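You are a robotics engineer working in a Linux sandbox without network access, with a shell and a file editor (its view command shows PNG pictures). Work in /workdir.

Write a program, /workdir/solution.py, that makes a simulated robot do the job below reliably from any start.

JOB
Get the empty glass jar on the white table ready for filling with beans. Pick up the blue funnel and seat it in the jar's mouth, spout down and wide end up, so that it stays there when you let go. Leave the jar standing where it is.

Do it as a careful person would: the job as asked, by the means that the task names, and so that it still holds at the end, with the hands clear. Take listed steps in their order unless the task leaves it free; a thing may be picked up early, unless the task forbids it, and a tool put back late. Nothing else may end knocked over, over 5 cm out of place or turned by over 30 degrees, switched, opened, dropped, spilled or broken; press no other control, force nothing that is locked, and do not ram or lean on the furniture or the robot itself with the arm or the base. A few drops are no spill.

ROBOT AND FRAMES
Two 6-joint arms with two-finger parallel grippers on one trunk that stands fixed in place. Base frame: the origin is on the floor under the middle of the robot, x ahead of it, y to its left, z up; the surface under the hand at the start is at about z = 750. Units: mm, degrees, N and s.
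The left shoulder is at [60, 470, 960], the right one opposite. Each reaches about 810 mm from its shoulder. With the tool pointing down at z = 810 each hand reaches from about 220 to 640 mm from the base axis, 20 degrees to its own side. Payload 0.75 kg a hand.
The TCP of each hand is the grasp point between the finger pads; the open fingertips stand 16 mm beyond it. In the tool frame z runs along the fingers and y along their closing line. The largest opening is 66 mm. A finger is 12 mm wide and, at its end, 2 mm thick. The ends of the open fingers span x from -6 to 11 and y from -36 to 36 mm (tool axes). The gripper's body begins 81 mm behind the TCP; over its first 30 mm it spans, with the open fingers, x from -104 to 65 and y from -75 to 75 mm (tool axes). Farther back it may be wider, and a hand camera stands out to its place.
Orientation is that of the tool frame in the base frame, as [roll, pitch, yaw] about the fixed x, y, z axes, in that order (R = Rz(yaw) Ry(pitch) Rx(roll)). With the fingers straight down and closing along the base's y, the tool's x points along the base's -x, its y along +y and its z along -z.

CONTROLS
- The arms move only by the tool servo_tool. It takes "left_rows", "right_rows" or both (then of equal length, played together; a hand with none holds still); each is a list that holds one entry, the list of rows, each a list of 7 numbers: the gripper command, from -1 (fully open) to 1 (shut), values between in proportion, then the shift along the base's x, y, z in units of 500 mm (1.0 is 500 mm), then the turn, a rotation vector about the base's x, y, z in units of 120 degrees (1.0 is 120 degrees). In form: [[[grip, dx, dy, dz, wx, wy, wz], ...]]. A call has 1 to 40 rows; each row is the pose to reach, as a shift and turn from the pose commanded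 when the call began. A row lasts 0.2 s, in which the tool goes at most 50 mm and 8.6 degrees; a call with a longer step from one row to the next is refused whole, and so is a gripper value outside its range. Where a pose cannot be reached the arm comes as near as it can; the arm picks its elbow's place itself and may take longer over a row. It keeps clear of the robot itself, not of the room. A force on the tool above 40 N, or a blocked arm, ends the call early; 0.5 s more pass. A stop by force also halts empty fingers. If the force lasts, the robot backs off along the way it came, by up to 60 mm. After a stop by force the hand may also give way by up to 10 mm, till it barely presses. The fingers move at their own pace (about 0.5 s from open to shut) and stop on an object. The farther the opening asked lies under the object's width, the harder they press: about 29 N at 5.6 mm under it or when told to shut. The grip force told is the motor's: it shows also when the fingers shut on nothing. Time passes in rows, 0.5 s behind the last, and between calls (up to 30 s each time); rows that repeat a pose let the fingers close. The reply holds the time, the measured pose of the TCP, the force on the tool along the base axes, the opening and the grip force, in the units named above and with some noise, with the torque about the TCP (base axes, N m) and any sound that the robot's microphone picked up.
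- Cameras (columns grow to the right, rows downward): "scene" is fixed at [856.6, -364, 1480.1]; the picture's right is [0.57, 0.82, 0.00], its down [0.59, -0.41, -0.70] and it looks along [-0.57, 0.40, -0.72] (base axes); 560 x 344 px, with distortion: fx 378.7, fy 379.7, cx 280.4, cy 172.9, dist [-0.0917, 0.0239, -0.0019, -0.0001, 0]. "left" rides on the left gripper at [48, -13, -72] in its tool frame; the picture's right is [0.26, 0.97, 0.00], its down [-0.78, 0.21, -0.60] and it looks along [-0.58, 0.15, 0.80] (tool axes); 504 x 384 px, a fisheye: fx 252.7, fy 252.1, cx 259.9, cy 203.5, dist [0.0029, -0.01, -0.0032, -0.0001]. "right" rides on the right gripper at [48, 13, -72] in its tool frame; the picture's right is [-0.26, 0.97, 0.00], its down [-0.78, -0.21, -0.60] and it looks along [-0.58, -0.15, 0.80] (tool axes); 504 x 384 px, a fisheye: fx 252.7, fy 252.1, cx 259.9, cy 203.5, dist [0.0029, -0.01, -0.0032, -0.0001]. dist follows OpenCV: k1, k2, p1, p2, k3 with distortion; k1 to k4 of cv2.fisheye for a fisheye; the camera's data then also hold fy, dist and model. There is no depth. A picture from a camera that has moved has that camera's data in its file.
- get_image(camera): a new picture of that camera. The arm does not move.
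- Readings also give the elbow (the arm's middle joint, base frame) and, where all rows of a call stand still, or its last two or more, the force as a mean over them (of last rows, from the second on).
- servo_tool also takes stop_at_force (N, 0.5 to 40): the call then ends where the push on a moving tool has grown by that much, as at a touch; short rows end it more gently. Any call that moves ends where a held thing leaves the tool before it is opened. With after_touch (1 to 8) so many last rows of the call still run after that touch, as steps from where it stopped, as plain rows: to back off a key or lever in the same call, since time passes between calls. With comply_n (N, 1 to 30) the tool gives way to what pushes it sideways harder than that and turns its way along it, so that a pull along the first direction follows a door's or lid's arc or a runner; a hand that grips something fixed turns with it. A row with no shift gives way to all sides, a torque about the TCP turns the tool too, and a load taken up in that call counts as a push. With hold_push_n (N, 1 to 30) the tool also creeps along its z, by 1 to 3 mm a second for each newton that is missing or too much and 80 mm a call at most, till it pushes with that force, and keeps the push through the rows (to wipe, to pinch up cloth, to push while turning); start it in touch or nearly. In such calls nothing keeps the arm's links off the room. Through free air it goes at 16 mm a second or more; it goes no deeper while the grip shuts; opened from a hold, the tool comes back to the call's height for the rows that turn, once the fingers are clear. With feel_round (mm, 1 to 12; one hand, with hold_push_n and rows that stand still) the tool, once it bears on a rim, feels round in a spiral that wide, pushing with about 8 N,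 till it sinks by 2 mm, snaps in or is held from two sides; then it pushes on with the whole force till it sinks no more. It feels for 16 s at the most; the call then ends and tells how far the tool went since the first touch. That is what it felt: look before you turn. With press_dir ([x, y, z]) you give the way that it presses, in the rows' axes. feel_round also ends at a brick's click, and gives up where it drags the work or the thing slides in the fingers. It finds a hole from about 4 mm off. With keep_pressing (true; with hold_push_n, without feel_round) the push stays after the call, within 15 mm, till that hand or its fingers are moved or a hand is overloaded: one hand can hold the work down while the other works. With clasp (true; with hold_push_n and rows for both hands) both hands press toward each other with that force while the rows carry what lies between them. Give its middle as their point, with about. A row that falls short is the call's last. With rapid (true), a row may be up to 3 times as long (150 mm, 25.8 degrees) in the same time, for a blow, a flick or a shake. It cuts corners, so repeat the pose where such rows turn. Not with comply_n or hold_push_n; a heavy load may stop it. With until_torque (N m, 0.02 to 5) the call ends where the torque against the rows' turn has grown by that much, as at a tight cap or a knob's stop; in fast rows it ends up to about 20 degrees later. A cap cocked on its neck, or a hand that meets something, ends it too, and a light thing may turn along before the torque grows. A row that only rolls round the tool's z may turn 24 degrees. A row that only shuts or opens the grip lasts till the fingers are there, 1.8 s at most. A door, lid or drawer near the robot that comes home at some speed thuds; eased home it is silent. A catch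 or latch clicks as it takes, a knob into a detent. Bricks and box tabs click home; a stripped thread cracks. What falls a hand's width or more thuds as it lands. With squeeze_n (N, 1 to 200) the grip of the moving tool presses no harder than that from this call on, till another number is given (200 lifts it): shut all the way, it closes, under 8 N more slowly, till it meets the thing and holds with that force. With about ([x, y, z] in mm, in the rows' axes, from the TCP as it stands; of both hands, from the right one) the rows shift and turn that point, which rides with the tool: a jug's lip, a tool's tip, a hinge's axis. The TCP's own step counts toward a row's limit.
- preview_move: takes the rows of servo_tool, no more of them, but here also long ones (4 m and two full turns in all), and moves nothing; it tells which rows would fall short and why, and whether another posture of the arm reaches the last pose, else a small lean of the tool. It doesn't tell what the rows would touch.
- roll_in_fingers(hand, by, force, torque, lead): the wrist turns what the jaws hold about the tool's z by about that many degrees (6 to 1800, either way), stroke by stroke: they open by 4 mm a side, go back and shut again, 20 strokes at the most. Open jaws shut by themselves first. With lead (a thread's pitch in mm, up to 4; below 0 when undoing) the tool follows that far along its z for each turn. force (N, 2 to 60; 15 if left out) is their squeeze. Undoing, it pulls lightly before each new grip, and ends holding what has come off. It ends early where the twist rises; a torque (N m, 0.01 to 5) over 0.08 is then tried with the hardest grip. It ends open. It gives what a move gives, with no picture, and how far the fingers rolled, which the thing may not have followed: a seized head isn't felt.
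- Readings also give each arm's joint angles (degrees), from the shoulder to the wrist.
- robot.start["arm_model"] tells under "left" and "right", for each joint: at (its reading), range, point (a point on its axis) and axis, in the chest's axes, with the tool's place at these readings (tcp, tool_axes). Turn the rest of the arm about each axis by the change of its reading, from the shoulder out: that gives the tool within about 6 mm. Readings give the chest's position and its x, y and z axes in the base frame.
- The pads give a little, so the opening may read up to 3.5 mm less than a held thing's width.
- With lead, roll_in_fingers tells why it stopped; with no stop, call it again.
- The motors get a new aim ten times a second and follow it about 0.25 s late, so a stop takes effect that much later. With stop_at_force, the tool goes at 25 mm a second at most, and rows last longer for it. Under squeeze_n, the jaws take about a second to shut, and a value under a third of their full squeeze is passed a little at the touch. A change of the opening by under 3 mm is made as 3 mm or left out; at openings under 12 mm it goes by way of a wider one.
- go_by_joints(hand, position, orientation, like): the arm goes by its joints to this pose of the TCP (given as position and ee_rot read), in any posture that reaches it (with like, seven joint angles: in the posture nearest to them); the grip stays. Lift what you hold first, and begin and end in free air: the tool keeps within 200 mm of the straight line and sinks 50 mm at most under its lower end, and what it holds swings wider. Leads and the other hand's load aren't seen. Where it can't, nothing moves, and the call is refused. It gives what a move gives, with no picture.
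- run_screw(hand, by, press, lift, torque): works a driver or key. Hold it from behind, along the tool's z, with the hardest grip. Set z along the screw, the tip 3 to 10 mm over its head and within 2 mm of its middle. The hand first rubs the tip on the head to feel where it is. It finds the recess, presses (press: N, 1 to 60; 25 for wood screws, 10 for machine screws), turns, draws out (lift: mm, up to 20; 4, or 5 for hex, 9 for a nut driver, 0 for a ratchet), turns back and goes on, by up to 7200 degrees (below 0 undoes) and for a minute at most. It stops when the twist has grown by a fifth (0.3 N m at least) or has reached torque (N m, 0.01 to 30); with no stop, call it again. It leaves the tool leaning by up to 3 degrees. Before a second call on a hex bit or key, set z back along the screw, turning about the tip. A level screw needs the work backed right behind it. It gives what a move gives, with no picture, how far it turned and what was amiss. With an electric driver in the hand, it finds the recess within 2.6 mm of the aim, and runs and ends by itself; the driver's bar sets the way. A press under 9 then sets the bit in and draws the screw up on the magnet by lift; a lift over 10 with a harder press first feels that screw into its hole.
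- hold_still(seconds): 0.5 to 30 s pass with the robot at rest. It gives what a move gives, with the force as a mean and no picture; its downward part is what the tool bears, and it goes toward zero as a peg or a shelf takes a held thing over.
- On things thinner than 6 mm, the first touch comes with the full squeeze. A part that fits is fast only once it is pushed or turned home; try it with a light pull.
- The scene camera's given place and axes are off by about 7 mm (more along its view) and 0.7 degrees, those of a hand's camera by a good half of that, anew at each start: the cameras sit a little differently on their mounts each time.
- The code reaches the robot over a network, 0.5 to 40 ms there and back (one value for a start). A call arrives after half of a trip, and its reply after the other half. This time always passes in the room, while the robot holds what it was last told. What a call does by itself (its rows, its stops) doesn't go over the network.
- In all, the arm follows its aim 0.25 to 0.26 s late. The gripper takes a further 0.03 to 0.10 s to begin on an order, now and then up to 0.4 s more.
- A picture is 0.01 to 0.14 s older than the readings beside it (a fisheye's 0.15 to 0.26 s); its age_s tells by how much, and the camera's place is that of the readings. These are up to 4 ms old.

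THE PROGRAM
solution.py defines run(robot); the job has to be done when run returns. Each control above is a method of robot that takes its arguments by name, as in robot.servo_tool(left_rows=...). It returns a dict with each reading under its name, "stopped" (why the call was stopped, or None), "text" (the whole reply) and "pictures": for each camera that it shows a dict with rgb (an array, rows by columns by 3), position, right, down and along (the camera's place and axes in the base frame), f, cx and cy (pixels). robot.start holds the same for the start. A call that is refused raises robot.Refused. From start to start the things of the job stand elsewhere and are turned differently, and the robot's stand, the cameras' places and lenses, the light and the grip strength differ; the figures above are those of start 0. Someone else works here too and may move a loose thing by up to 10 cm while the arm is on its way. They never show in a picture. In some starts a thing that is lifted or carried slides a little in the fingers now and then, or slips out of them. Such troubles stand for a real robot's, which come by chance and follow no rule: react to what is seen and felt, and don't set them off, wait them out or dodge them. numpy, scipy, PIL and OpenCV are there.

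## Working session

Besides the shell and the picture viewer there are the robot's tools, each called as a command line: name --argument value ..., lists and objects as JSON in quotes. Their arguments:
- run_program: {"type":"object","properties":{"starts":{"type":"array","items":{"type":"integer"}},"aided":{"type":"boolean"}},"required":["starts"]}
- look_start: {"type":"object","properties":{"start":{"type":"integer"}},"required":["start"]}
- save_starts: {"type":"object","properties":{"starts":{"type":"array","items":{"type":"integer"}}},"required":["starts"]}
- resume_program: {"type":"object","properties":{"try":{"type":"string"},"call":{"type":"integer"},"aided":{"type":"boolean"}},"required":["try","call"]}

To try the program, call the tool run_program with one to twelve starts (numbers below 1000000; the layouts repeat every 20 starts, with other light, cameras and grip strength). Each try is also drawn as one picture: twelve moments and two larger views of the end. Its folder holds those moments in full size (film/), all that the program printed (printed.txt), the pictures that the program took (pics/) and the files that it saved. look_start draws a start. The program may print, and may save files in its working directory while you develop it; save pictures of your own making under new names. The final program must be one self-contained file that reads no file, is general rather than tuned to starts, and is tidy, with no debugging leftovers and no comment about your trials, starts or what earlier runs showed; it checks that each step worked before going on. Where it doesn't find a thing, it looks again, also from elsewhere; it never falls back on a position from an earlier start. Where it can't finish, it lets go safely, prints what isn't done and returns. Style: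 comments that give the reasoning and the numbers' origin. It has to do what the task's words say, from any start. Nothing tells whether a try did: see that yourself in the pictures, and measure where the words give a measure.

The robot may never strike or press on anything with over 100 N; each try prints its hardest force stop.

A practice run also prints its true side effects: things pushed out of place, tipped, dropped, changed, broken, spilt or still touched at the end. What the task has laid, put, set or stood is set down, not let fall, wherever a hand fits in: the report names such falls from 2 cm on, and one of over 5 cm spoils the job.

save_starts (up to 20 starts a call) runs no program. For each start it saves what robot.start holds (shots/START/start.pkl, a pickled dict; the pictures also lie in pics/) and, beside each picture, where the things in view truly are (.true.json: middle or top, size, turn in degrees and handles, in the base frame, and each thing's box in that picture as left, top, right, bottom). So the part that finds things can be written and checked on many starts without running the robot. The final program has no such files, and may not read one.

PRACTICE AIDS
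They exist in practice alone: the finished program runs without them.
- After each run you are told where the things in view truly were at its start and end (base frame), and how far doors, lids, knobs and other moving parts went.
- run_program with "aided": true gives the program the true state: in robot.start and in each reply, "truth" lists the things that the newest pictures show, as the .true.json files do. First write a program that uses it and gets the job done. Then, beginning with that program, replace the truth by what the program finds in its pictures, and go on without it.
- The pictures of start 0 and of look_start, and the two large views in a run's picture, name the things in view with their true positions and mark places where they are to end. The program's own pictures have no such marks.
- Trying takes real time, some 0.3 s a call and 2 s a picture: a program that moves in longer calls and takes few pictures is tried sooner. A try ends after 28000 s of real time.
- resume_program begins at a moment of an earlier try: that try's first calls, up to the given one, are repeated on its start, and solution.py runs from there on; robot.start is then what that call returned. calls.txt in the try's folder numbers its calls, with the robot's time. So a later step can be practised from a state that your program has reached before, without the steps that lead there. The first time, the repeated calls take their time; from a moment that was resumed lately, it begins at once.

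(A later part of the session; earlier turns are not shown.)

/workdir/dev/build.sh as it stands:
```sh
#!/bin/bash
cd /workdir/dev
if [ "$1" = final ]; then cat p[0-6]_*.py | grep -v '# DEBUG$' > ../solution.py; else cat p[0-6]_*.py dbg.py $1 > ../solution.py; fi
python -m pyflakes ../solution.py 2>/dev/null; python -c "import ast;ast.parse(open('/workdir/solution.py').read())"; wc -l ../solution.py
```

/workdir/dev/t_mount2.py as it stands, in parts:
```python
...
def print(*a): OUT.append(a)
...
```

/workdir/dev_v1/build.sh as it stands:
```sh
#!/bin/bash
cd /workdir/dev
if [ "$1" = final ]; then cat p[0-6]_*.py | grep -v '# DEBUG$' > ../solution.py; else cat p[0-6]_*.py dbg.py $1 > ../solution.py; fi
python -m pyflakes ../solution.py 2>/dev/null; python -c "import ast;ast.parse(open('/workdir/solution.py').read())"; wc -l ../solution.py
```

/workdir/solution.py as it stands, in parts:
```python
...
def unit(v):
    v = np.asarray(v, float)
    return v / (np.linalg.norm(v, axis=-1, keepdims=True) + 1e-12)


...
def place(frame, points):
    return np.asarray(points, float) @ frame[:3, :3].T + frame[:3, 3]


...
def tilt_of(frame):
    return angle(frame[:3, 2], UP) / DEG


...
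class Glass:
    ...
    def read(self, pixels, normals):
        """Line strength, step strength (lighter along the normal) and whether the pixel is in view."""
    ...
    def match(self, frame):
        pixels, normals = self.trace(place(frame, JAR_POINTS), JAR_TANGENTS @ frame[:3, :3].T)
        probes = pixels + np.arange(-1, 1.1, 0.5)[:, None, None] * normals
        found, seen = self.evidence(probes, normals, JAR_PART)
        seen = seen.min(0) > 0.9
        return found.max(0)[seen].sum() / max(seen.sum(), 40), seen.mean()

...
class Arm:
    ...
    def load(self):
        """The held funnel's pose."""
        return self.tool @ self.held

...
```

run_program --starts '[1,4,8,11,17]' --aided true

```text
start 1: the program crashed; ended at 341 s after 268 calls; force stops 0; side effects: funnel tipped; funnel is still touched; picture: runs/030_start1/film.png
truly, at the start (base frame, mm): funnel middle [345.0, 0.0, 786.0], turned 61.0 degrees; glass jar middle [410.0, -179.0, 806.0], turned -139.0 degrees
truly, at the end (base frame, mm): funnel middle [415.0, 22.0, 916.0], turned -22.0 degrees; glass jar middle [410.0, -179.0, 806.0], turned -139.0 degrees; sponge middle [365.0, 516.0, 766.0]; bowl middle [571.0, -185.0, 779.0], turned -90.0 degrees; bowl middle [525.0, 515.0, 779.0], turned -90.0 degrees
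Dropped from [520. 120.] to [413.0, -41.0, 777.0] tilt 61 yaw 71.0
Looking again: practice drop
Dropped from [500. 100.] to [378.0, -56.0, 786.0] tilt 180 yaw -22.0
Looking again: practice drop
Dropped from [480. 220.] to [300.0, -84.0, 786.0] tilt 180 yaw 134.0
Looking again: practice drop
Looking again: the left arm was stopped: stopped in row 7 (left hand): the held thing left the tool; the commanded pose is now the measured one
Looking again: the funnel is not in the fingers
Traceback (most recent call last):
  File "solution.py", line 1388, in run
    _run1(Spy())
    ~~~~~^^^^^^^
  File "solution.py", line 1373, in run
    _run(robot)
    ~~~~^^^^^^^
  File "solution.py", line 1342, in run
    if job.attempt():
       ~~~~~~~~~~~^^
  File "solution.py", line 1317, in attempt
    seat = self.sight_jar(arm, view) if fit_to_seat else None
           ~~~~~~~~~~~~~~^^^^^^^^^^^
  File "solution.py", line 1397, in seat
    spot = shifted(STANDING, spots[rng.integers(min(60, len(spots)))] * [1, 1, 0])
                                   ~~~~~~~~~~~~^^^^^^^^^^^^^^^^^^^^^
  File "numpy/random/_generator.pyx", line 677, in numpy.random._generator.Generator.integers
  File "numpy/random/_bounded_integers.pyx", line 1334, in numpy.random._bounded_integers._rand_int64
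ValueError: high <= 0

start 4: the program ran to its end; ended at 486 s after 362 calls; force stops 0; side effects: none; picture: runs/030_start4/film.png
truly, at the start (base frame, mm): funnel middle [314.0, 214.0, 786.0], turned 175.0 degrees; glass jar middle [399.0, -41.0, 806.0], turned 48.0 degrees; bowl middle [602.0, -32.0, 779.0], turned -90.0 degrees; sponge middle [315.0, 516.0, 766.0]
truly, at the end (base frame, mm): funnel middle [403.0, -42.0, 855.0], turned 160.0 degrees; jar top [399.0, -41.0, 756.0], turned 48.0 degrees; sponge middle [315.0, 516.0, 766.0]; bowl middle [475.0, 515.0, 779.0], turned -90.0 degrees; glass stopper middle [502.0, -463.0, 772.0], turned -90.0 degrees
Looking again: the funnel is not where it was a moment ago
Dropped from [460. 160.] to [488.0, 298.0, 786.0] tilt 180 yaw 148.0
Looking again: practice drop
Dropped from [ 520. -220.] to [218.0, 39.0, 786.0] tilt 180 yaw 146.0
Looking again: practice drop
Dropped from [440. 220.] to [262.0, 270.0, 786.0] tilt 180 yaw -140.0
Looking again: practice drop
Dropped from [ 420. -260.] to [332.0, 83.0, 786.0] tilt 180 yaw -7.0
Looking again: practice drop
The funnel sits in the jar's mouth.

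start 8: the program ran to its end; ended at 240 s after 199 calls; force stops 0; side effects: none; picture: runs/030_start8/film.png
truly, at the start (base frame, mm): funnel middle [339.0, 252.0, 786.0], turned -1.0 degrees; jar top [443.0, 112.0, 756.0], turned 60.0 degrees; glass stopper middle [502.0, -463.0, 772.0], turned -90.0 degrees; sponge middle [315.0, 516.0, 766.0]; bowl middle [475.0, 515.0, 779.0], turned -90.0 degrees; glass jar middle [443.0, 112.0, 806.0], turned 60.0 degrees; kitchen scale middle [419.0, -796.0, 759.0], turned -92.0 degrees
truly, at the end (base frame, mm): funnel middle [444.0, 107.0, 856.0], turned 108.0 degrees; jar top [443.0, 112.0, 756.0], turned 60.0 degrees; sponge middle [315.0, 516.0, 766.0]; bowl middle [475.0, 515.0, 779.0], turned -90.0 degrees; glass stopper middle [502.0, -463.0, 772.0], turned -90.0 degrees
Dropped from [420. -60.] to [375.0, 332.0, 777.0] tilt 61 yaw -78.0
Looking again: practice drop
Dropped from [ 480. -180.] to [393.0, 326.0, 777.0] tilt 61 yaw -74.0
Looking again: practice drop
Dropped from [420. -80.] to [478.0, 371.0, 786.0] tilt 180 yaw -51.0
Looking again: practice drop
Dropped from [ 360. -140.] to [352.0, 182.0, 777.0] tilt 61 yaw 115.0
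Looking again: practice drop
The funnel sits in the jar's mouth.

start 11: the program ran to its end; ended at 512 s after 406 calls; force stops 0; side effects: none; picture: runs/030_start11/film.png
truly, at the start (base frame, mm): funnel middle [445.0, 36.0, 786.0], turned -45.0 degrees; jar top [363.0, -179.0, 756.0], turned 146.0 degrees; glass jar middle [363.0, -179.0, 806.0], turned 146.0 degrees; bowl middle [532.0, -185.0, 779.0], turned -90.0 degrees
truly, at the end (base frame, mm): funnel middle [367.0, -180.0, 856.0], turned 174.0 degrees; glass stopper middle [502.0, -463.0, 772.0], turned -90.0 degrees; glass jar middle [363.0, -179.0, 806.0], turned 146.0 degrees
Looking again: the funnel is not where it was a moment ago
Dropped from [540.  80.] to [414.0, 23.0, 777.0] tilt 61 yaw -95.0
Looking again: practice drop
Dropped from [540.   0.] to [342.0, 40.0, 777.0] tilt 61 yaw -169.0
Looking again: practice drop
Dropped from [480. 120.] to [237.0, 8.0, 786.0] tilt 180 yaw 106.0
Looking again: practice drop
Dropped from [540. -20.] to [342.0, -77.0, 786.0] tilt 180 yaw -30.0
Looking again: practice drop
Looking again: the left arm was stopped: stopped in row 10 (left hand): the held thing left the tool; the commanded pose is now the measured one
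Looking again: the funnel is not in the fingers
The funnel sits in the jar's mouth.

start 17: the program ran to its end; ended at 285 s after 243 calls; force stops 0; side effects: none; picture: runs/030_start17/film.png
truly, at the start (base frame, mm): funnel middle [302.0, 118.0, 786.0], turned 164.0 degrees; jar top [386.0, -156.0, 756.0], turned -130.0 degrees; glass jar middle [386.0, -156.0, 806.0], turned -130.0 degrees; bowl middle [586.0, -135.0, 779.0], turned -90.0 degrees; glass stopper middle [602.0, -413.0, 772.0], turned -90.0 degrees
truly, at the end (base frame, mm): funnel middle [382.0, -158.0, 855.0], turned 28.0 degrees; sponge middle [415.0, 566.0, 766.0]; flour scoop middle [292.0, -745.0, 771.0], turned -10.0 degrees; bowl middle [575.0, 565.0, 779.0], turned -90.0 degrees; glass jar middle [386.0, -156.0, 806.0], turned -130.0 degrees; glass stopper middle [602.0, -413.0, 772.0], turned -90.0 degrees
Dropped from [500. 120.] to [342.0, 145.0, 777.0] tilt 61 yaw -108.0
Looking again: practice drop
Dropped from [520. 160.] to [403.0, 42.0, 777.0] tilt 61 yaw -149.0
Looking again: practice drop
Dropped from [500. 140.] to [495.0, -23.0, 777.0] tilt 61 yaw 55.0
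Looking again: practice drop
Dropped from [520. 100.] to [518.0, 43.0, 777.0] tilt 61 yaw 15.0
Looking again: practice drop
The funnel sits in the jar's mouth.
```

```bash
cd /workdir; dev/build.sh final; grep -c -i 'debug\|pickle\|truth\|note(' solution.py; awk 'length>111 {print FILENAME": "FNR": "length}' solution.py; md5sum solution.py; cp solution.py dev/final_v5.py; diff dev/final_v4.py solution.py
```

```text
1330 ../solution.py
0
11d39fae20f93c366c058fee01d41f3e  solution.py
816c816,817
<     a finger 20 more.  The camera sees the funnel and the jar best with a slight positive lean."""
---
>     a finger 20 more.  The camera sees the funnel and the jar best with a slight positive lean.
>     Beyond 45 degrees the inner finger meets the curved wall early and the pinch is shallow."""
821c822,823
<         costs.append(0.2 * (offset / 35) ** 2 + ((lean - 15) / (25 if lean > 15 else 55)) ** 2)
---
>         costs.append(0.2 * (offset / 35) ** 2 + ((lean - 15) / (25 if lean > 15 else 55)) ** 2
>                      + 1.2 * (abs(lean) > 45))
943c945,948
<         ways += [(SPOUT_GRASPS, 2.5)] * (tilt_of(funnel) > 40)
---
>         if tilt_of(funnel) > 40:
>             # The spout lies so low that the fingers must close level; being round, it allows any bearing.
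>             level = pose(turn(UP * math.atan2(funnel[2, 1], funnel[2, 0])), 0)
>             ways.append((level @ SPOUT_GRASPS, 2.5))
```

```bash
cd /workdir; for r in 030_start1 030_start11; do echo == $r; grep -v -E "^  readings|^   put|mount|options|true" runs/$r/debug.txt | grep -B9 -A2 "held thing left" | cut -c1-185; done; cat > dev/t_spout.py <<'EOF'
import pickle,glob,re,os
exec(open('/workdir/solution.py').read())
np.set_printoptions(precision=1,suppress=True,linewidth=170)
for d in sorted(glob.glob('/workdir/runs/*/log.pkl')):
    t=os.path.dirname(d)+'/debug.txt'
    if not os.path.exists(t) or int(d.split('/')[-2][:3])<11: continue
    L=pickle.load(open(d,'rb')); lines=open(t).read().split('\n')
    ev=[]
    for l in lines:
        m=re.match(r'\[(\d+)\] (close in 0|hold)',l)
        if m: ev.append((int(m[1]),m[2]))
        elif l.startswith('Looking again: the') and 'left the tool' in l: ev.append((None,'lost'))
    for k in range(len(ev)-2):
        if ev[k][1]=='close in 0' and ev[k+1][1]=='hold':
            out=[]; lost=False
            for i,kind in ev[k+1:k+4]:
                if kind=='lost': lost=True
                if kind!='hold': break
                e=L[i]
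                if e.get('funnel') is None: break
                g=np.linalg.inv(e['funnel'])@e['tool']; tip=place(g,[0,0,16])
                along=unit(g[:3,2]*[1,1,0]); past=tip@along
                if not out: r=np.hypot(*g[:2,3])
                out.append(f"slant {math.degrees(math.atan2(np.hypot(*g[:2,2]),g[2,2]))*np.sign(-g[2,0]):4.0f} past {past:4.1f} z {tip[2]:5.1f} w {e['opening']:.1f} tilt {tilt_of(e['funnel']):3.0f}")
            if out and r<22: print(d.split('/')[-2],' | '.join(out[:1]+out[1:][-1:]),'LOST' if lost else '')
EOF
python dev/t_spout.py
```

```text
== 030_start1
  play left t 252.7 n 2 miss [-0.8  0.8 -2.6] w 47.8 F [-6.8, 5.3, 2.3] q [-47  39  88 -67  47 -73] 
  play left t 254.1 n 3 miss [ 0.7 -1.3  1.7] w 47.8 F [-8.8, 12.1, 3.5] q [-49  45  82 -66  46 -67] 
[84] close in 80 match 0.87 moved [0.9 0.6] | F [292.2 -79.6 742.1] ax [ 4.7 -0.9] tilt 175 yaw 127
  play left t 255.7 n 4 miss [ 0.9  1.7 -0.5] w 47.8 F [-8.8, 13.5, 5.0] q [-51  50  78 -68  44 -67] 
[85] close in 42 match 0.92 moved [1.3 0.2] | F [292.6 -80.4 742.9] ax [ 4.6 -0.9] tilt 175 yaw 127
  play left t 257.3 n 4 miss [-0.1 -0.5  0.6] w 47.8 F [-8.2, 13.9, 6.0] q [-55  56  72 -68  42 -69] 
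[86] close in 0 match 0.80 moved [2.3 0.4] | F [294.3 -81.9 743.1] ax [ 4.7 -1.3] tilt 175 yaw 127
  play left t 258.8 n 2 miss [ 0.1 -0.8  0.2] w 29.8 F [-6.9, 11.6, 4.5] q [-55  56  72 -68  42 -69] 
[87] hold match 0.84 w 29.8 slid [-0.2  1.7  0.3] [ 0.  -0.5  0.4] | F [292.8 -81.4 742.5] ax [ 5.2 -1. ] tilt 175 yaw 126
  play left t 261.3 n 11 miss [ -0.4  -1.  -67.8] w 0.0 F [-1.0, -0.6, -0.9] q [-55  47  69 -57  48 -85] stopped in row 7 (left hand): the held thing left the tool; the commanded pose i
Looking again: the left arm was stopped: stopped in row 7 (left hand): the held thing left the tool; the commanded pose is now the measured one
  play left t 263.1 n 5 miss [ -0.4   0.2 -20.7] w 0.0 F [-0.5, -0.6, -9.0] q [-55  44  65 -50  53 -95] 
  play left t 264.2 n 2 miss [ 1.7 -1.1  0.8] w 0.0 F [-0.3, -0.1, -9.2] q [-55  43  64 -50  54 -96] 
== 030_start11
[138] close in 80 match 0.80 moved [2.6 0.4] | F [344.5 -78.7 750.3] ax [-1.7 -1.3] tilt 178 yaw -30
  play left t 403.4 n 4 miss [-0.3  0.4 -0. ] w 47.6 F [-12.0, 14.7, 4.7] q [-46  54  70 -67  48 -77] 
[139] close in 42 match 0.79 moved [0.9 1.1] | F [345.  -78.4 749.5] ax [-1.7 -0.2] tilt 178 yaw -30
  play left t 405.0 n 4 miss [ 0.8  0.7 -1.4] w 47.6 F [-12.6, 17.7, 5.2] q [-49  61  63 -66  46 -80] 
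[140] close in 0 match 0.84 moved [3.9 2.5] | F [344.7 -78.6 745.6] ax [-2.8  0.9] tilt 177 yaw -32
  play left t 406.1 n 1 miss [-0.2 -0.7  0. ] w 47.6 F [-14.9, 16.4, 4.9] q [-49  63  59 -62  49 -84] 
[141] close in 0 match 0.80 moved [1.5 3. ] | F [344.3 -77.2 745.7] ax [-5.   2.9] tilt 174 yaw -32
  play left t 407.5 n 2 miss [0.5 0.2 0.4] w 29.8 F [-12.7, 13.7, 4.0] q [-49  63  59 -62  50 -83] 
[142] hold match 0.84 w 29.8 slid [ 1.2 -1.7 -1.9] [2.5 5.5 0.4] | F [346.3 -77.1 747.8] ax [-4.9 -2.9] tilt 174 yaw -30
  play left t 410.6 n 11 miss [  1.3  -1.2 -26.9] w 0.0 F [-5.1, 5.3, -0.6] q [ -49   52   53  -52   59 -101] stopped in row 10 (left hand): the held thing left the tool; the commanded 
Looking again: the left arm was stopped: stopped in row 10 (left hand): the held thing left the tool; the commanded pose is now the measured one
  play left t 411.7 n 2 miss [  0.1   0.1 -15.9] w 0.0 F [-5.5, 5.5, -7.4] q [ -49   52   50  -50   62 -105] 
  play left t 412.8 n 2 miss [-0.2 -0.2 -4.8] w 0.0 F [5.4, -4.1, -5.2] q [ -49   51   50  -50   62 -105] 
011_start13 slant   49 past  7.3 z -57.3 w 29.9 tilt 134 | slant   50 past  6.4 z -57.3 w 29.9 tilt  80 
012_start14 slant   92 past  6.4 z -61.6 w 29.2 tilt  63 | slant   70 past  9.6 z -59.0 w 29.0 tilt  92 
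013_start16 slant   50 past  5.3 z -57.2 w 30.5 tilt 177 | slant   50 past  5.2 z -56.8 w 30.4 tilt  79 
013_start17 slant  -60 past  7.8 z -58.0 w 29.7 tilt 176 | slant  -64 past  5.4 z -58.6 w 29.7 tilt  80 
013_start19 slant   49 past  4.0 z -59.4 w 30.4 tilt 172 LOST
013_start19 slant   50 past  3.0 z -59.1 w 30.6 tilt 177 | slant   46 past  8.1 z -60.0 w 29.2 tilt  80 
013_start20 slant   92 past  4.5 z -61.4 w 29.7 tilt  59 | slant   87 past  7.3 z -64.4 w 28.1 tilt  83 
013_start22 slant   50 past  3.4 z -60.2 w 30.0 tilt 177 | slant   48 past  6.9 z -59.2 w 29.4 tilt  82 
015_start20 slant   79 past  5.4 z -63.7 w 29.4 tilt  58 | slant   73 past 11.5 z -58.9 w 29.0 tilt  82 
025_start113 slant   92 past 10.8 z -61.7 w 28.8 tilt  66 | slant   94 past  8.5 z -63.1 w 28.8 tilt  79 
030_start1 slant   98 past  5.5 z -63.7 w 29.0 tilt  63 | slant   97 past  6.7 z -67.0 w 27.8 tilt  80 
030_start1 slant  -60 past  6.1 z -61.3 w 29.0 tilt 175 | slant  -61 past  5.4 z -61.4 w 29.0 tilt  79 
030_start1 slant   50 past  4.8 z -60.4 w 29.8 tilt 175 LOST
030_start1 slant   50 past  6.5 z -60.3 w 29.5 tilt 176 | slant   48 past  6.9 z -63.4 w 28.5 tilt  82 
030_start11 slant   53 past  0.6 z -60.2 w 29.8 tilt 179 | slant   49 past  1.7 z -71.7 w 25.6 tilt  85 
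030_start11 slant   46 past 11.1 z -56.7 w 29.8 tilt 174 LOST
030_start11 slant   46 past  6.8 z -57.7 w 30.6 tilt 172 | slant   48 past  5.3 z -69.5 w 26.0 tilt  80 
030_start4 slant   50 past  5.4 z -60.3 w 30.1 tilt 174 | slant   50 past  6.8 z -57.7 w 29.7 tilt  80 
030_start4 slant   52 past  3.4 z -62.7 w 29.4 tilt 174 | slant   51 past  6.3 z -59.2 w 29.4 tilt  78 
030_start4 slant   49 past  7.5 z -59.1 w 29.7 tilt 175 | slant   50 past  7.8 z -58.4 w 29.7 tilt  78 
030_start4 slant   51 past  3.7 z -58.3 w 30.1 tilt 177 | slant   51 past  3.5 z -58.7 w 30.1 tilt  79 
030_start8 slant   48 past  4.3 z -58.5 w 30.4 tilt 176 | slant   50 past -0.1 z -66.7 w 27.1 tilt  78 
```

run_program --starts '[200,201,202,203,204,205,206,207,208,209,210,211]' --aided false

```text
start 200: the program ran to its end; ended at 118 s after 106 calls; force stops 0; side effects: none; picture: runs/031_start200/film.png
truly, at the start (base frame, mm): funnel middle [512.0, 107.0, 786.0], turned -13.0 degrees; glass jar middle [482.0, -170.0, 806.0], turned 25.0 degrees; bowl middle [652.0, -222.0, 779.0], turned -90.0 degrees; glass stopper middle [552.0, -413.0, 772.0], turned -90.0 degrees
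truly, at the end (base frame, mm): funnel middle [477.0, -169.0, 856.0], turned -10.0 degrees; sponge middle [365.0, 566.0, 766.0]; bowl middle [525.0, 565.0, 779.0], turned -90.0 degrees; glass stopper middle [552.0, -413.0, 772.0], turned -90.0 degrees; flour scoop middle [242.0, -745.0, 771.0], turned -10.0 degrees; kitchen scale middle [469.0, -746.0, 759.0], turned -92.0 degrees; glass jar middle [482.0, -170.0, 806.0], turned 25.0 degrees
truly, parts that move: kitchen scale tare button slides from 0 (shut) to 2 (open) mm: -0 at the start, -0 to -0 on the way, -0 at the end
Looking again: the funnel is not where it was a moment ago
The funnel sits in the jar's mouth.

start 201: the program ran to its end; ended at 50 s after 46 calls; force stops 0; side effects: none; picture: runs/031_start201/film.png
truly, at the start (base frame, mm): funnel middle [345.0, 0.0, 786.0], turned 61.0 degrees; glass jar middle [410.0, -179.0, 806.0], turned -139.0 degrees; bowl middle [571.0, -185.0, 779.0], turned -90.0 degrees
truly, at the end (base frame, mm): funnel middle [408.0, -183.0, 855.0], turned 62.0 degrees; sponge middle [365.0, 516.0, 766.0]; bowl middle [525.0, 515.0, 779.0], turned -90.0 degrees; glass stopper middle [552.0, -463.0, 772.0], turned -90.0 degrees; glass jar middle [410.0, -179.0, 806.0], turned -139.0 degrees; flour scoop middle [242.0, -795.0, 771.0], turned -10.0 degrees
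The funnel sits in the jar's mouth.

start 202: the program ran to its end; ended at 100 s after 87 calls; force stops 0; side effects: none; picture: runs/031_start202/film.png
truly, at the start (base frame, mm): funnel middle [604.0, 269.0, 786.0], turned 165.0 degrees; jar top [508.0, -117.0, 756.0], turned -85.0 degrees; sponge middle [415.0, 566.0, 766.0]; glass jar middle [508.0, -117.0, 806.0], turned -85.0 degrees; bowl middle [575.0, 565.0, 779.0], turned -90.0 degrees
truly, at the end (base frame, mm): funnel middle [512.0, -118.0, 856.0], turned 171.0 degrees; sponge middle [415.0, 566.0, 766.0]; bowl middle [575.0, 565.0, 779.0], turned -90.0 degrees; flour scoop middle [292.0, -745.0, 771.0], turned -10.0 degrees; glass stopper middle [602.0, -413.0, 772.0], turned -90.0 degrees
The funnel sits in the jar's mouth.

start 203: the program ran to its end; ended at 48 s after 44 calls; force stops 0; side effects: none; picture: runs/031_start203/film.png
truly, at the start (base frame, mm): funnel middle [347.0, 102.0, 786.0], turned -156.0 degrees; glass jar middle [425.0, -140.0, 806.0], turned 68.0 degrees; glass stopper middle [502.0, -413.0, 772.0], turned -90.0 degrees
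truly, at the end (base frame, mm): funnel middle [428.0, -141.0, 856.0], turned 171.0 degrees; sponge middle [315.0, 566.0, 766.0]; bowl middle [475.0, 565.0, 779.0], turned -90.0 degrees; glass stopper middle [502.0, -413.0, 772.0], turned -90.0 degrees; flour scoop middle [192.0, -745.0, 771.0], turned -10.0 degrees; kitchen scale middle [419.0, -746.0, 759.0], turned -92.0 degrees; glass jar middle [425.0, -140.0, 806.0], turned 68.0 degrees; kitchen scale tare button middle [332.0, -798.0, 769.0], slid to -0.0 (shut 0.0, open 2.0)
truly, parts that move: kitchen scale tare button slides from 0 (shut) to 2 (open) mm: -0 at the start, -0 to -0 on the way, -0 at the end
The funnel sits in the jar's mouth.

start 204: the program ran to its end; ended at 56 s after 47 calls; force stops 0; side effects: none; picture: runs/031_start204/film.png
truly, at the start (base frame, mm): funnel middle [314.0, 214.0, 786.0], turned 175.0 degrees; glass jar middle [399.0, -41.0, 806.0], turned 48.0 degrees; bowl middle [602.0, -32.0, 779.0], turned -90.0 degrees
truly, at the end (base frame, mm): funnel middle [398.0, -45.0, 856.0], turned 86.0 degrees; jar top [399.0, -41.0, 756.0], turned 48.0 degrees; glass stopper middle [502.0, -463.0, 772.0], turned -90.0 degrees
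The funnel sits in the jar's mouth.

start 205: the program ran to its end; ended at 52 s after 44 calls; force stops 0; side effects: none; picture: runs/031_start205/film.png
truly, at the start (base frame, mm): funnel middle [422.0, 243.0, 786.0], turned -44.0 degrees; glass jar middle [456.0, 10.0, 806.0], turned -29.0 degrees; sponge middle [415.0, 566.0, 766.0]
truly, at the end (base frame, mm): funnel middle [452.0, 11.0, 855.0], turned -9.0 degrees; jar top [456.0, 10.0, 756.0], turned -29.0 degrees; sponge middle [415.0, 566.0, 766.0]; flour scoop middle [292.0, -745.0, 771.0], turned -10.0 degrees; bowl middle [575.0, 565.0, 779.0], turned -90.0 degrees; glass stopper middle [602.0, -413.0, 772.0], turned -90.0 degrees
The funnel sits in the jar's mouth.

start 206: the program ran to its end; ended at 133 s after 118 calls; force stops 0; side effects: none; picture: runs/031_start206/film.png
truly, at the start (base frame, mm): funnel middle [563.0, 96.0, 786.0], turned -66.0 degrees; glass jar middle [478.0, -139.0, 806.0], turned -177.0 degrees; glass stopper middle [502.0, -413.0, 772.0], turned -90.0 degrees; bowl middle [664.0, -135.0, 779.0], turned -90.0 degrees
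truly, at the end (base frame, mm): funnel middle [480.0, -135.0, 856.0], turned -113.0 degrees; glass stopper middle [502.0, -413.0, 772.0], turned -90.0 degrees; flour scoop middle [192.0, -745.0, 771.0], turned -10.0 degrees; kitchen scale middle [419.0, -746.0, 759.0], turned -92.0 degrees
truly, parts that move: kitchen scale tare button slides from 0 (shut) to 2 (open) mm: -0 at the start, -0 to -0 on the way, -0 at the end
Looking again: the funnel is not where it was a moment ago
The funnel sits in the jar's mouth.

start 207: the program ran to its end; ended at 112 s after 101 calls; force stops 0; side effects: none; picture: runs/031_start207/film.png
truly, at the start (base frame, mm): funnel middle [551.0, 139.0, 786.0], turned -74.0 degrees; sponge middle [365.0, 566.0, 766.0]; bowl middle [525.0, 565.0, 779.0], turned -90.0 degrees; glass jar middle [561.0, -65.0, 806.0], turned 91.0 degrees
truly, at the end (base frame, mm): funnel middle [563.0, -61.0, 856.0], turned -108.0 degrees; sponge middle [365.0, 566.0, 766.0]; bowl middle [525.0, 565.0, 779.0], turned -90.0 degrees; glass stopper middle [552.0, -413.0, 772.0], turned -90.0 degrees; flour scoop middle [242.0, -745.0, 771.0], turned -10.0 degrees
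truly, parts that move: kitchen scale tare button slides from 0 (shut) to 2 (open) mm: -0 at the start, -0 to -0 on the way, -0 at the end
The funnel sits in the jar's mouth.

start 208: the program ran to its end; ended at 49 s after 43 calls; force stops 0; side effects: none; picture: runs/031_start208/film.png
truly, at the start (base frame, mm): funnel middle [339.0, 252.0, 786.0], turned -1.0 degrees; glass jar middle [443.0, 112.0, 806.0], turned 60.0 degrees; sponge middle [315.0, 516.0, 766.0]; bowl middle [602.0, -30.0, 779.0], turned -90.0 degrees; bowl middle [475.0, 515.0, 779.0], turned -90.0 degrees
truly, at the end (base frame, mm): funnel middle [438.0, 114.0, 856.0], turned -10.0 degrees; jar top [443.0, 112.0, 756.0], turned 60.0 degrees; sponge middle [315.0, 516.0, 766.0]; bowl middle [475.0, 515.0, 779.0], turned -90.0 degrees; glass stopper middle [502.0, -463.0, 772.0], turned -90.0 degrees
The funnel sits in the jar's mouth.

start 209: the program ran to its end; ended at 48 s after 41 calls; force stops 0; side effects: none; picture: runs/031_start209/film.png
truly, at the start (base frame, mm): funnel middle [471.0, -45.0, 786.0], turned -54.0 degrees; jar top [347.0, -227.0, 756.0], turned 6.0 degrees; glass jar middle [347.0, -227.0, 806.0], turned 6.0 degrees; glass stopper middle [502.0, -413.0, 772.0], turned -90.0 degrees
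truly, at the end (base frame, mm): funnel middle [344.0, -223.0, 856.0], turned -51.0 degrees; sponge middle [315.0, 566.0, 766.0]; bowl middle [475.0, 565.0, 779.0], turned -90.0 degrees; glass stopper middle [502.0, -413.0, 772.0], turned -90.0 degrees; glass jar middle [347.0, -227.0, 806.0], turned 6.0 degrees; flour scoop middle [192.0, -745.0, 771.0], turned -10.0 degrees; kitchen scale middle [419.0, -746.0, 759.0], turned -92.0 degrees; kitchen scale tare button middle [332.0, -798.0, 769.0], slid to -0.0 (shut 0.0, open 2.0)
truly, parts that move: kitchen scale tare button slides from 0 (shut) to 2 (open) mm: -0 at the start, -0 to -0 on the way, -0 at the end
The funnel sits in the jar's mouth.

start 210: the program ran to its end; ended at 132 s after 107 calls; force stops 0; side effects: none; picture: runs/031_start210/film.png
truly, at the start (base frame, mm): funnel middle [301.0, -101.0, 786.0], turned -98.0 degrees; glass stopper middle [502.0, -463.0, 772.0], turned -90.0 degrees; glass jar middle [437.0, -174.0, 806.0], turned -95.0 degrees; bowl middle [562.0, -185.0, 779.0], turned -90.0 degrees
truly, at the end (base frame, mm): funnel middle [439.0, -178.0, 855.0], turned 128.0 degrees; sponge middle [315.0, 516.0, 766.0]; bowl middle [475.0, 515.0, 779.0], turned -90.0 degrees; glass stopper middle [502.0, -463.0, 772.0], turned -90.0 degrees; glass jar middle [437.0, -174.0, 806.0], turned -95.0 degrees
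Looking again: the funnel is not where it was a moment ago
The funnel sits in the jar's mouth.

start 211: the program ran to its end; ended at 54 s after 45 calls; force stops 0; side effects: none; picture: runs/031_start211/film.png
truly, at the start (base frame, mm): funnel middle [445.0, 36.0, 786.0], turned -45.0 degrees; jar top [363.0, -179.0, 756.0], turned 146.0 degrees; glass jar middle [363.0, -179.0, 806.0], turned 146.0 degrees; bowl middle [532.0, -185.0, 779.0], turned -90.0 degrees
truly, at the end (base frame, mm): funnel middle [359.0, -176.0, 856.0], turned -46.0 degrees; sponge middle [315.0, 516.0, 766.0]; bowl middle [475.0, 515.0, 779.0], turned -90.0 degrees; glass stopper middle [502.0, -463.0, 772.0], turned -90.0 degrees; glass jar middle [363.0, -179.0, 806.0], turned 146.0 degrees
The funnel sits in the jar's mouth.
```

run_program --starts '[212,213,214,215,216,217,218,219,54326,77782,90012,31425]' --aided false

```text
start 212: the program ran to its end; ended at 52 s after 47 calls; force stops 0; side effects: none; picture: runs/032_start212/film.png
truly, at the start (base frame, mm): funnel middle [502.0, 185.0, 786.0], turned 1.0 degrees; jar top [391.0, 62.0, 756.0], turned -96.0 degrees; glass jar middle [391.0, 62.0, 806.0], turned -96.0 degrees; bowl middle [525.0, 565.0, 779.0], turned -90.0 degrees; sponge middle [365.0, 566.0, 766.0]
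truly, at the end (base frame, mm): funnel middle [385.0, 61.0, 856.0], turned 6.0 degrees; jar top [391.0, 62.0, 756.0], turned -96.0 degrees; sponge middle [365.0, 566.0, 766.0]; bowl middle [525.0, 565.0, 779.0], turned -90.0 degrees; glass stopper middle [552.0, -413.0, 772.0], turned -90.0 degrees; flour scoop middle [242.0, -745.0, 771.0], turned -10.0 degrees; kitchen scale middle [469.0, -746.0, 759.0], turned -92.0 degrees; kitchen scale tare button middle [382.0, -798.0, 769.0], slid to -0.0 (shut 0.0, open 2.0)
truly, parts that move: kitchen scale tare button slides from 0 (shut) to 2 (open) mm: -0 at the start, -0 to -0 on the way, -0 at the end
The funnel sits in the jar's mouth.

start 213: the program ran to its end; ended at 54 s after 45 calls; force stops 0; side effects: none; picture: runs/032_start213/film.png
truly, at the start (base frame, mm): funnel middle [528.0, 327.0, 786.0], turned -82.0 degrees; glass jar middle [411.0, -55.0, 806.0], turned -63.0 degrees; bowl middle [602.0, 37.0, 779.0], turned -90.0 degrees
truly, at the end (base frame, mm): funnel middle [411.0, -49.0, 855.0], turned -86.0 degrees; jar top [411.0, -55.0, 756.0], turned -63.0 degrees; sponge middle [315.0, 616.0, 766.0]; glass stopper middle [502.0, -363.0, 772.0], turned -90.0 degrees; bowl middle [475.0, 615.0, 779.0], turned -90.0 degrees; flour scoop middle [192.0, -695.0, 771.0], turned -10.0 degrees; kitchen scale middle [419.0, -696.0, 759.0], turned -92.0 degrees; kitchen scale tare button middle [331.0, -748.0, 769.0], slid to -0.0 (shut 0.0, open 2.0)
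truly, parts that move: kitchen scale tare button slides from 0 (shut) to 2 (open) mm: -0 at the start, -0 to -0 on the way, -0 at the end
The funnel sits in the jar's mouth.

start 214: the program ran to its end; ended at 95 s after 87 calls; force stops 0; side effects: none; picture: runs/032_start214/film.png
truly, at the start (base frame, mm): funnel middle [455.0, 88.0, 786.0], turned 132.0 degrees; jar top [339.0, -217.0, 756.0], turned -53.0 degrees; glass jar middle [339.0, -217.0, 806.0], turned -53.0 degrees; glass stopper middle [602.0, -413.0, 772.0], turned -90.0 degrees; bowl middle [569.0, -135.0, 779.0], turned -90.0 degrees
truly, at the end (base frame, mm): funnel middle [340.0, -222.0, 856.0], turned 121.0 degrees; sponge middle [415.0, 566.0, 766.0]; glass jar middle [339.0, -217.0, 806.0], turned -53.0 degrees; flour scoop middle [292.0, -745.0, 771.0], turned -10.0 degrees; bowl middle [575.0, 565.0, 779.0], turned -90.0 degrees; glass stopper middle [602.0, -413.0, 772.0], turned -90.0 degrees
The funnel sits in the jar's mouth.

start 215: the program ran to its end; ended at 66 s after 57 calls; force stops 0; side effects: none; picture: runs/032_start215/film.png
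truly, at the start (base frame, mm): funnel middle [275.0, 33.0, 786.0], turned -154.0 degrees; jar top [273.0, -184.0, 756.0], turned -126.0 degrees; glass jar middle [273.0, -184.0, 806.0], turned -126.0 degrees; bowl middle [470.0, -185.0, 779.0], turned -90.0 degrees; glass stopper middle [552.0, -463.0, 772.0], turned -90.0 degrees
truly, at the end (base frame, mm): funnel middle [277.0, -182.0, 856.0], turned -153.0 degrees; sponge middle [365.0, 516.0, 766.0]; bowl middle [525.0, 515.0, 779.0], turned -90.0 degrees; glass stopper middle [552.0, -463.0, 772.0], turned -90.0 degrees; glass jar middle [273.0, -184.0, 806.0], turned -126.0 degrees; bowl middle [470.0, -185.0, 779.0], turned -90.0 degrees; flour scoop middle [242.0, -795.0, 771.0], turned -10.0 degrees
Looking again: the funnel is not where it was a moment ago
The funnel sits in the jar's mouth.

start 216: the program ran to its end; ended at 101 s after 91 calls; force stops 0; side effects: none; picture: runs/032_start216/film.png
truly, at the start (base frame, mm): funnel middle [455.0, 133.0, 786.0], turned -91.0 degrees; jar top [407.0, -256.0, 756.0], turned -61.0 degrees; glass jar middle [407.0, -256.0, 806.0], turned -61.0 degrees; bowl middle [602.0, -203.0, 779.0], turned -90.0 degrees
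truly, at the end (base frame, mm): funnel middle [406.0, -252.0, 855.0], turned -86.0 degrees; glass stopper middle [502.0, -413.0, 772.0], turned -90.0 degrees; glass jar middle [407.0, -256.0, 806.0], turned -61.0 degrees; flour scoop middle [192.0, -745.0, 771.0], turned -10.0 degrees; kitchen scale middle [419.0, -746.0, 759.0], turned -92.0 degrees; kitchen scale tare button middle [332.0, -798.0, 769.0], slid to -0.0 (shut 0.0, open 2.0)
truly, parts that move: kitchen scale tare button slides from 0 (shut) to 2 (open) mm: -0 at the start, -0 to -0 on the way, -0 at the end
The funnel sits in the jar's mouth.

start 217: the program ran to its end; ended at 70 s after 62 calls; force stops 0; side effects: none; picture: runs/032_start217/film.png
truly, at the start (base frame, mm): funnel middle [302.0, 118.0, 786.0], turned 164.0 degrees; jar top [386.0, -156.0, 756.0], turned -130.0 degrees; glass jar middle [386.0, -156.0, 806.0], turned -130.0 degrees; bowl middle [586.0, -135.0, 779.0], turned -90.0 degrees
truly, at the end (base frame, mm): funnel middle [389.0, -158.0, 856.0], turned 157.0 degrees; jar top [386.0, -156.0, 756.0], turned -130.0 degrees; sponge middle [415.0, 566.0, 766.0]; bowl middle [575.0, 565.0, 779.0], turned -90.0 degrees; flour scoop middle [292.0, -745.0, 771.0], turned -10.0 degrees; glass jar middle [386.0, -156.0, 806.0], turned -130.0 degrees; glass stopper middle [602.0, -413.0, 772.0], turned -90.0 degrees
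Looking again: the funnel is not where it was a moment ago
The funnel sits in the jar's mouth.

start 218: the program ran to its end; ended at 108 s after 95 calls; force stops 0; side effects: none; picture: runs/032_start218/film.png
truly, at the start (base frame, mm): funnel middle [255.0, 14.0, 777.0], turned -94.0 degrees; jar top [336.0, -168.0, 756.0], turned 145.0 degrees; glass jar middle [336.0, -168.0, 806.0], turned 145.0 degrees; bowl middle [522.0, -135.0, 779.0], turned -90.0 degrees
truly, at the end (base frame, mm): funnel middle [338.0, -164.0, 856.0], turned -117.0 degrees; sponge middle [365.0, 566.0, 766.0]; bowl middle [525.0, 565.0, 779.0], turned -90.0 degrees; glass stopper middle [552.0, -413.0, 772.0], turned -90.0 degrees; glass jar middle [336.0, -168.0, 806.0], turned 145.0 degrees; flour scoop middle [242.0, -745.0, 771.0], turned -10.0 degrees; kitchen scale middle [469.0, -746.0, 759.0], turned -92.0 degrees
truly, parts that move: kitchen scale tare button slides from 0 (shut) to 2 (open) mm: -0 at the start, -0 to -0 on the way, -0 at the end
The funnel sits in the jar's mouth.

start 219: the program ran to its end; ended at 46 s after 43 calls; force stops 0; side effects: none; picture: runs/032_start219/film.png
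truly, at the start (base frame, mm): funnel middle [347.0, -103.0, 786.0], turned 112.0 degrees; bowl middle [475.0, 565.0, 779.0], turned -90.0 degrees; sponge middle [315.0, 566.0, 766.0]; glass jar middle [377.0, -273.0, 806.0], turned -129.0 degrees; glass stopper middle [502.0, -413.0, 772.0], turned -90.0 degrees
truly, at the end (base frame, mm): funnel middle [377.0, -277.0, 856.0], turned 112.0 degrees; sponge middle [315.0, 566.0, 766.0]; glass jar middle [377.0, -273.0, 806.0], turned -129.0 degrees; bowl middle [475.0, 565.0, 779.0], turned -90.0 degrees; glass stopper middle [502.0, -413.0, 772.0], turned -90.0 degrees; flour scoop middle [192.0, -745.0, 771.0], turned -10.0 degrees; kitchen scale middle [419.0, -746.0, 759.0], turned -92.0 degrees; kitchen scale tare button middle [332.0, -798.0, 769.0], slid to -0.0 (shut 0.0, open 2.0)
truly, parts that move: kitchen scale tare button slides from 0 (shut) to 2 (open) mm: -0 at the start, -0 to -0 on the way, -0 at the end
The funnel sits in the jar's mouth.

start 54326: the program ran to its end; ended at 166 s after 129 calls; force stops 0; side effects: none; picture: runs/032_start54326/film.png
truly, at the start (base frame, mm): funnel middle [563.0, 96.0, 786.0], turned -66.0 degrees; glass jar middle [478.0, -139.0, 806.0], turned -177.0 degrees; glass stopper middle [502.0, -413.0, 772.0], turned -90.0 degrees
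truly, at the end (base frame, mm): funnel middle [478.0, -135.0, 856.0], turned -70.0 degrees; jar top [478.0, -139.0, 756.0], turned -177.0 degrees; sponge middle [315.0, 566.0, 766.0]; bowl middle [475.0, 565.0, 779.0], turned -90.0 degrees; glass stopper middle [502.0, -413.0, 772.0], turned -90.0 degrees; flour scoop middle [192.0, -745.0, 771.0], turned -10.0 degrees; kitchen scale middle [419.0, -746.0, 759.0], turned -92.0 degrees
truly, parts that move: kitchen scale tare button slides from 0 (shut) to 2 (open) mm: -0 at the start, -0 to -0 on the way, -0 at the end
Looking again: the funnel is not where it was a moment ago
The funnel sits in the jar's mouth.

start 77782: the program ran to its end; ended at 98 s after 86 calls; force stops 0; side effects: none; picture: runs/032_start77782/film.png
truly, at the start (base frame, mm): funnel middle [604.0, 269.0, 786.0], turned 165.0 degrees; jar top [508.0, -117.0, 756.0], turned -85.0 degrees; glass jar middle [508.0, -117.0, 806.0], turned -85.0 degrees
truly, at the end (base frame, mm): funnel middle [512.0, -118.0, 856.0], turned 171.0 degrees; sponge middle [415.0, 566.0, 766.0]; bowl middle [575.0, 565.0, 779.0], turned -90.0 degrees; flour scoop middle [292.0, -745.0, 771.0], turned -10.0 degrees; glass stopper middle [602.0, -413.0, 772.0], turned -90.0 degrees
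The funnel sits in the jar's mouth.

start 90012: the program ran to its end; ended at 48 s after 42 calls; force stops 0; side effects: none; picture: runs/032_start90012/film.png
truly, at the start (base frame, mm): funnel middle [502.0, 185.0, 786.0], turned 1.0 degrees; glass jar middle [391.0, 62.0, 806.0], turned -96.0 degrees; bowl middle [652.0, -1.0, 779.0], turned -90.0 degrees
truly, at the end (base frame, mm): funnel middle [386.0, 61.0, 856.0], turned 7.0 degrees; jar top [391.0, 62.0, 756.0], turned -96.0 degrees; sponge middle [365.0, 566.0, 766.0]; bowl middle [525.0, 565.0, 779.0], turned -90.0 degrees; glass stopper middle [552.0, -413.0, 772.0], turned -90.0 degrees; flour scoop middle [242.0, -745.0, 771.0], turned -10.0 degrees; kitchen scale middle [469.0, -746.0, 759.0], turned -92.0 degrees; kitchen scale tare button middle [381.0, -798.0, 769.0], slid to -0.0 (shut 0.0, open 2.0)
truly, parts that move: kitchen scale tare button slides from 0 (shut) to 2 (open) mm: -0 at the start, -0 to -0 on the way, -0 at the end
The funnel sits in the jar's mouth.

start 31425: the program ran to its end; ended at 56 s after 48 calls; force stops 0; side effects: none; picture: runs/032_start31425/film.png
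truly, at the start (base frame, mm): funnel middle [422.0, 243.0, 786.0], turned -44.0 degrees; glass jar middle [456.0, 10.0, 806.0], turned -29.0 degrees
truly, at the end (base frame, mm): funnel middle [452.0, 10.0, 855.0], turned -9.0 degrees; jar top [456.0, 10.0, 756.0], turned -29.0 degrees; flour scoop middle [292.0, -745.0, 771.0], turned -10.0 degrees; bowl middle [575.0, 565.0, 779.0], turned -90.0 degrees; glass stopper middle [602.0, -413.0, 772.0], turned -90.0 degrees
The funnel sits in the jar's mouth.
```

```bash
cd /workdir && md5sum solution.py dev/final_v5.py && wc -l solution.py && ls runs | tail -8
```

```text
11d39fae20f93c366c058fee01d41f3e  solution.py
11d39fae20f93c366c058fee01d41f3e  dev/final_v5.py
1330 solution.py
032_start216
032_start217
032_start218
032_start219
032_start31425
032_start54326
032_start77782
032_start90012
```

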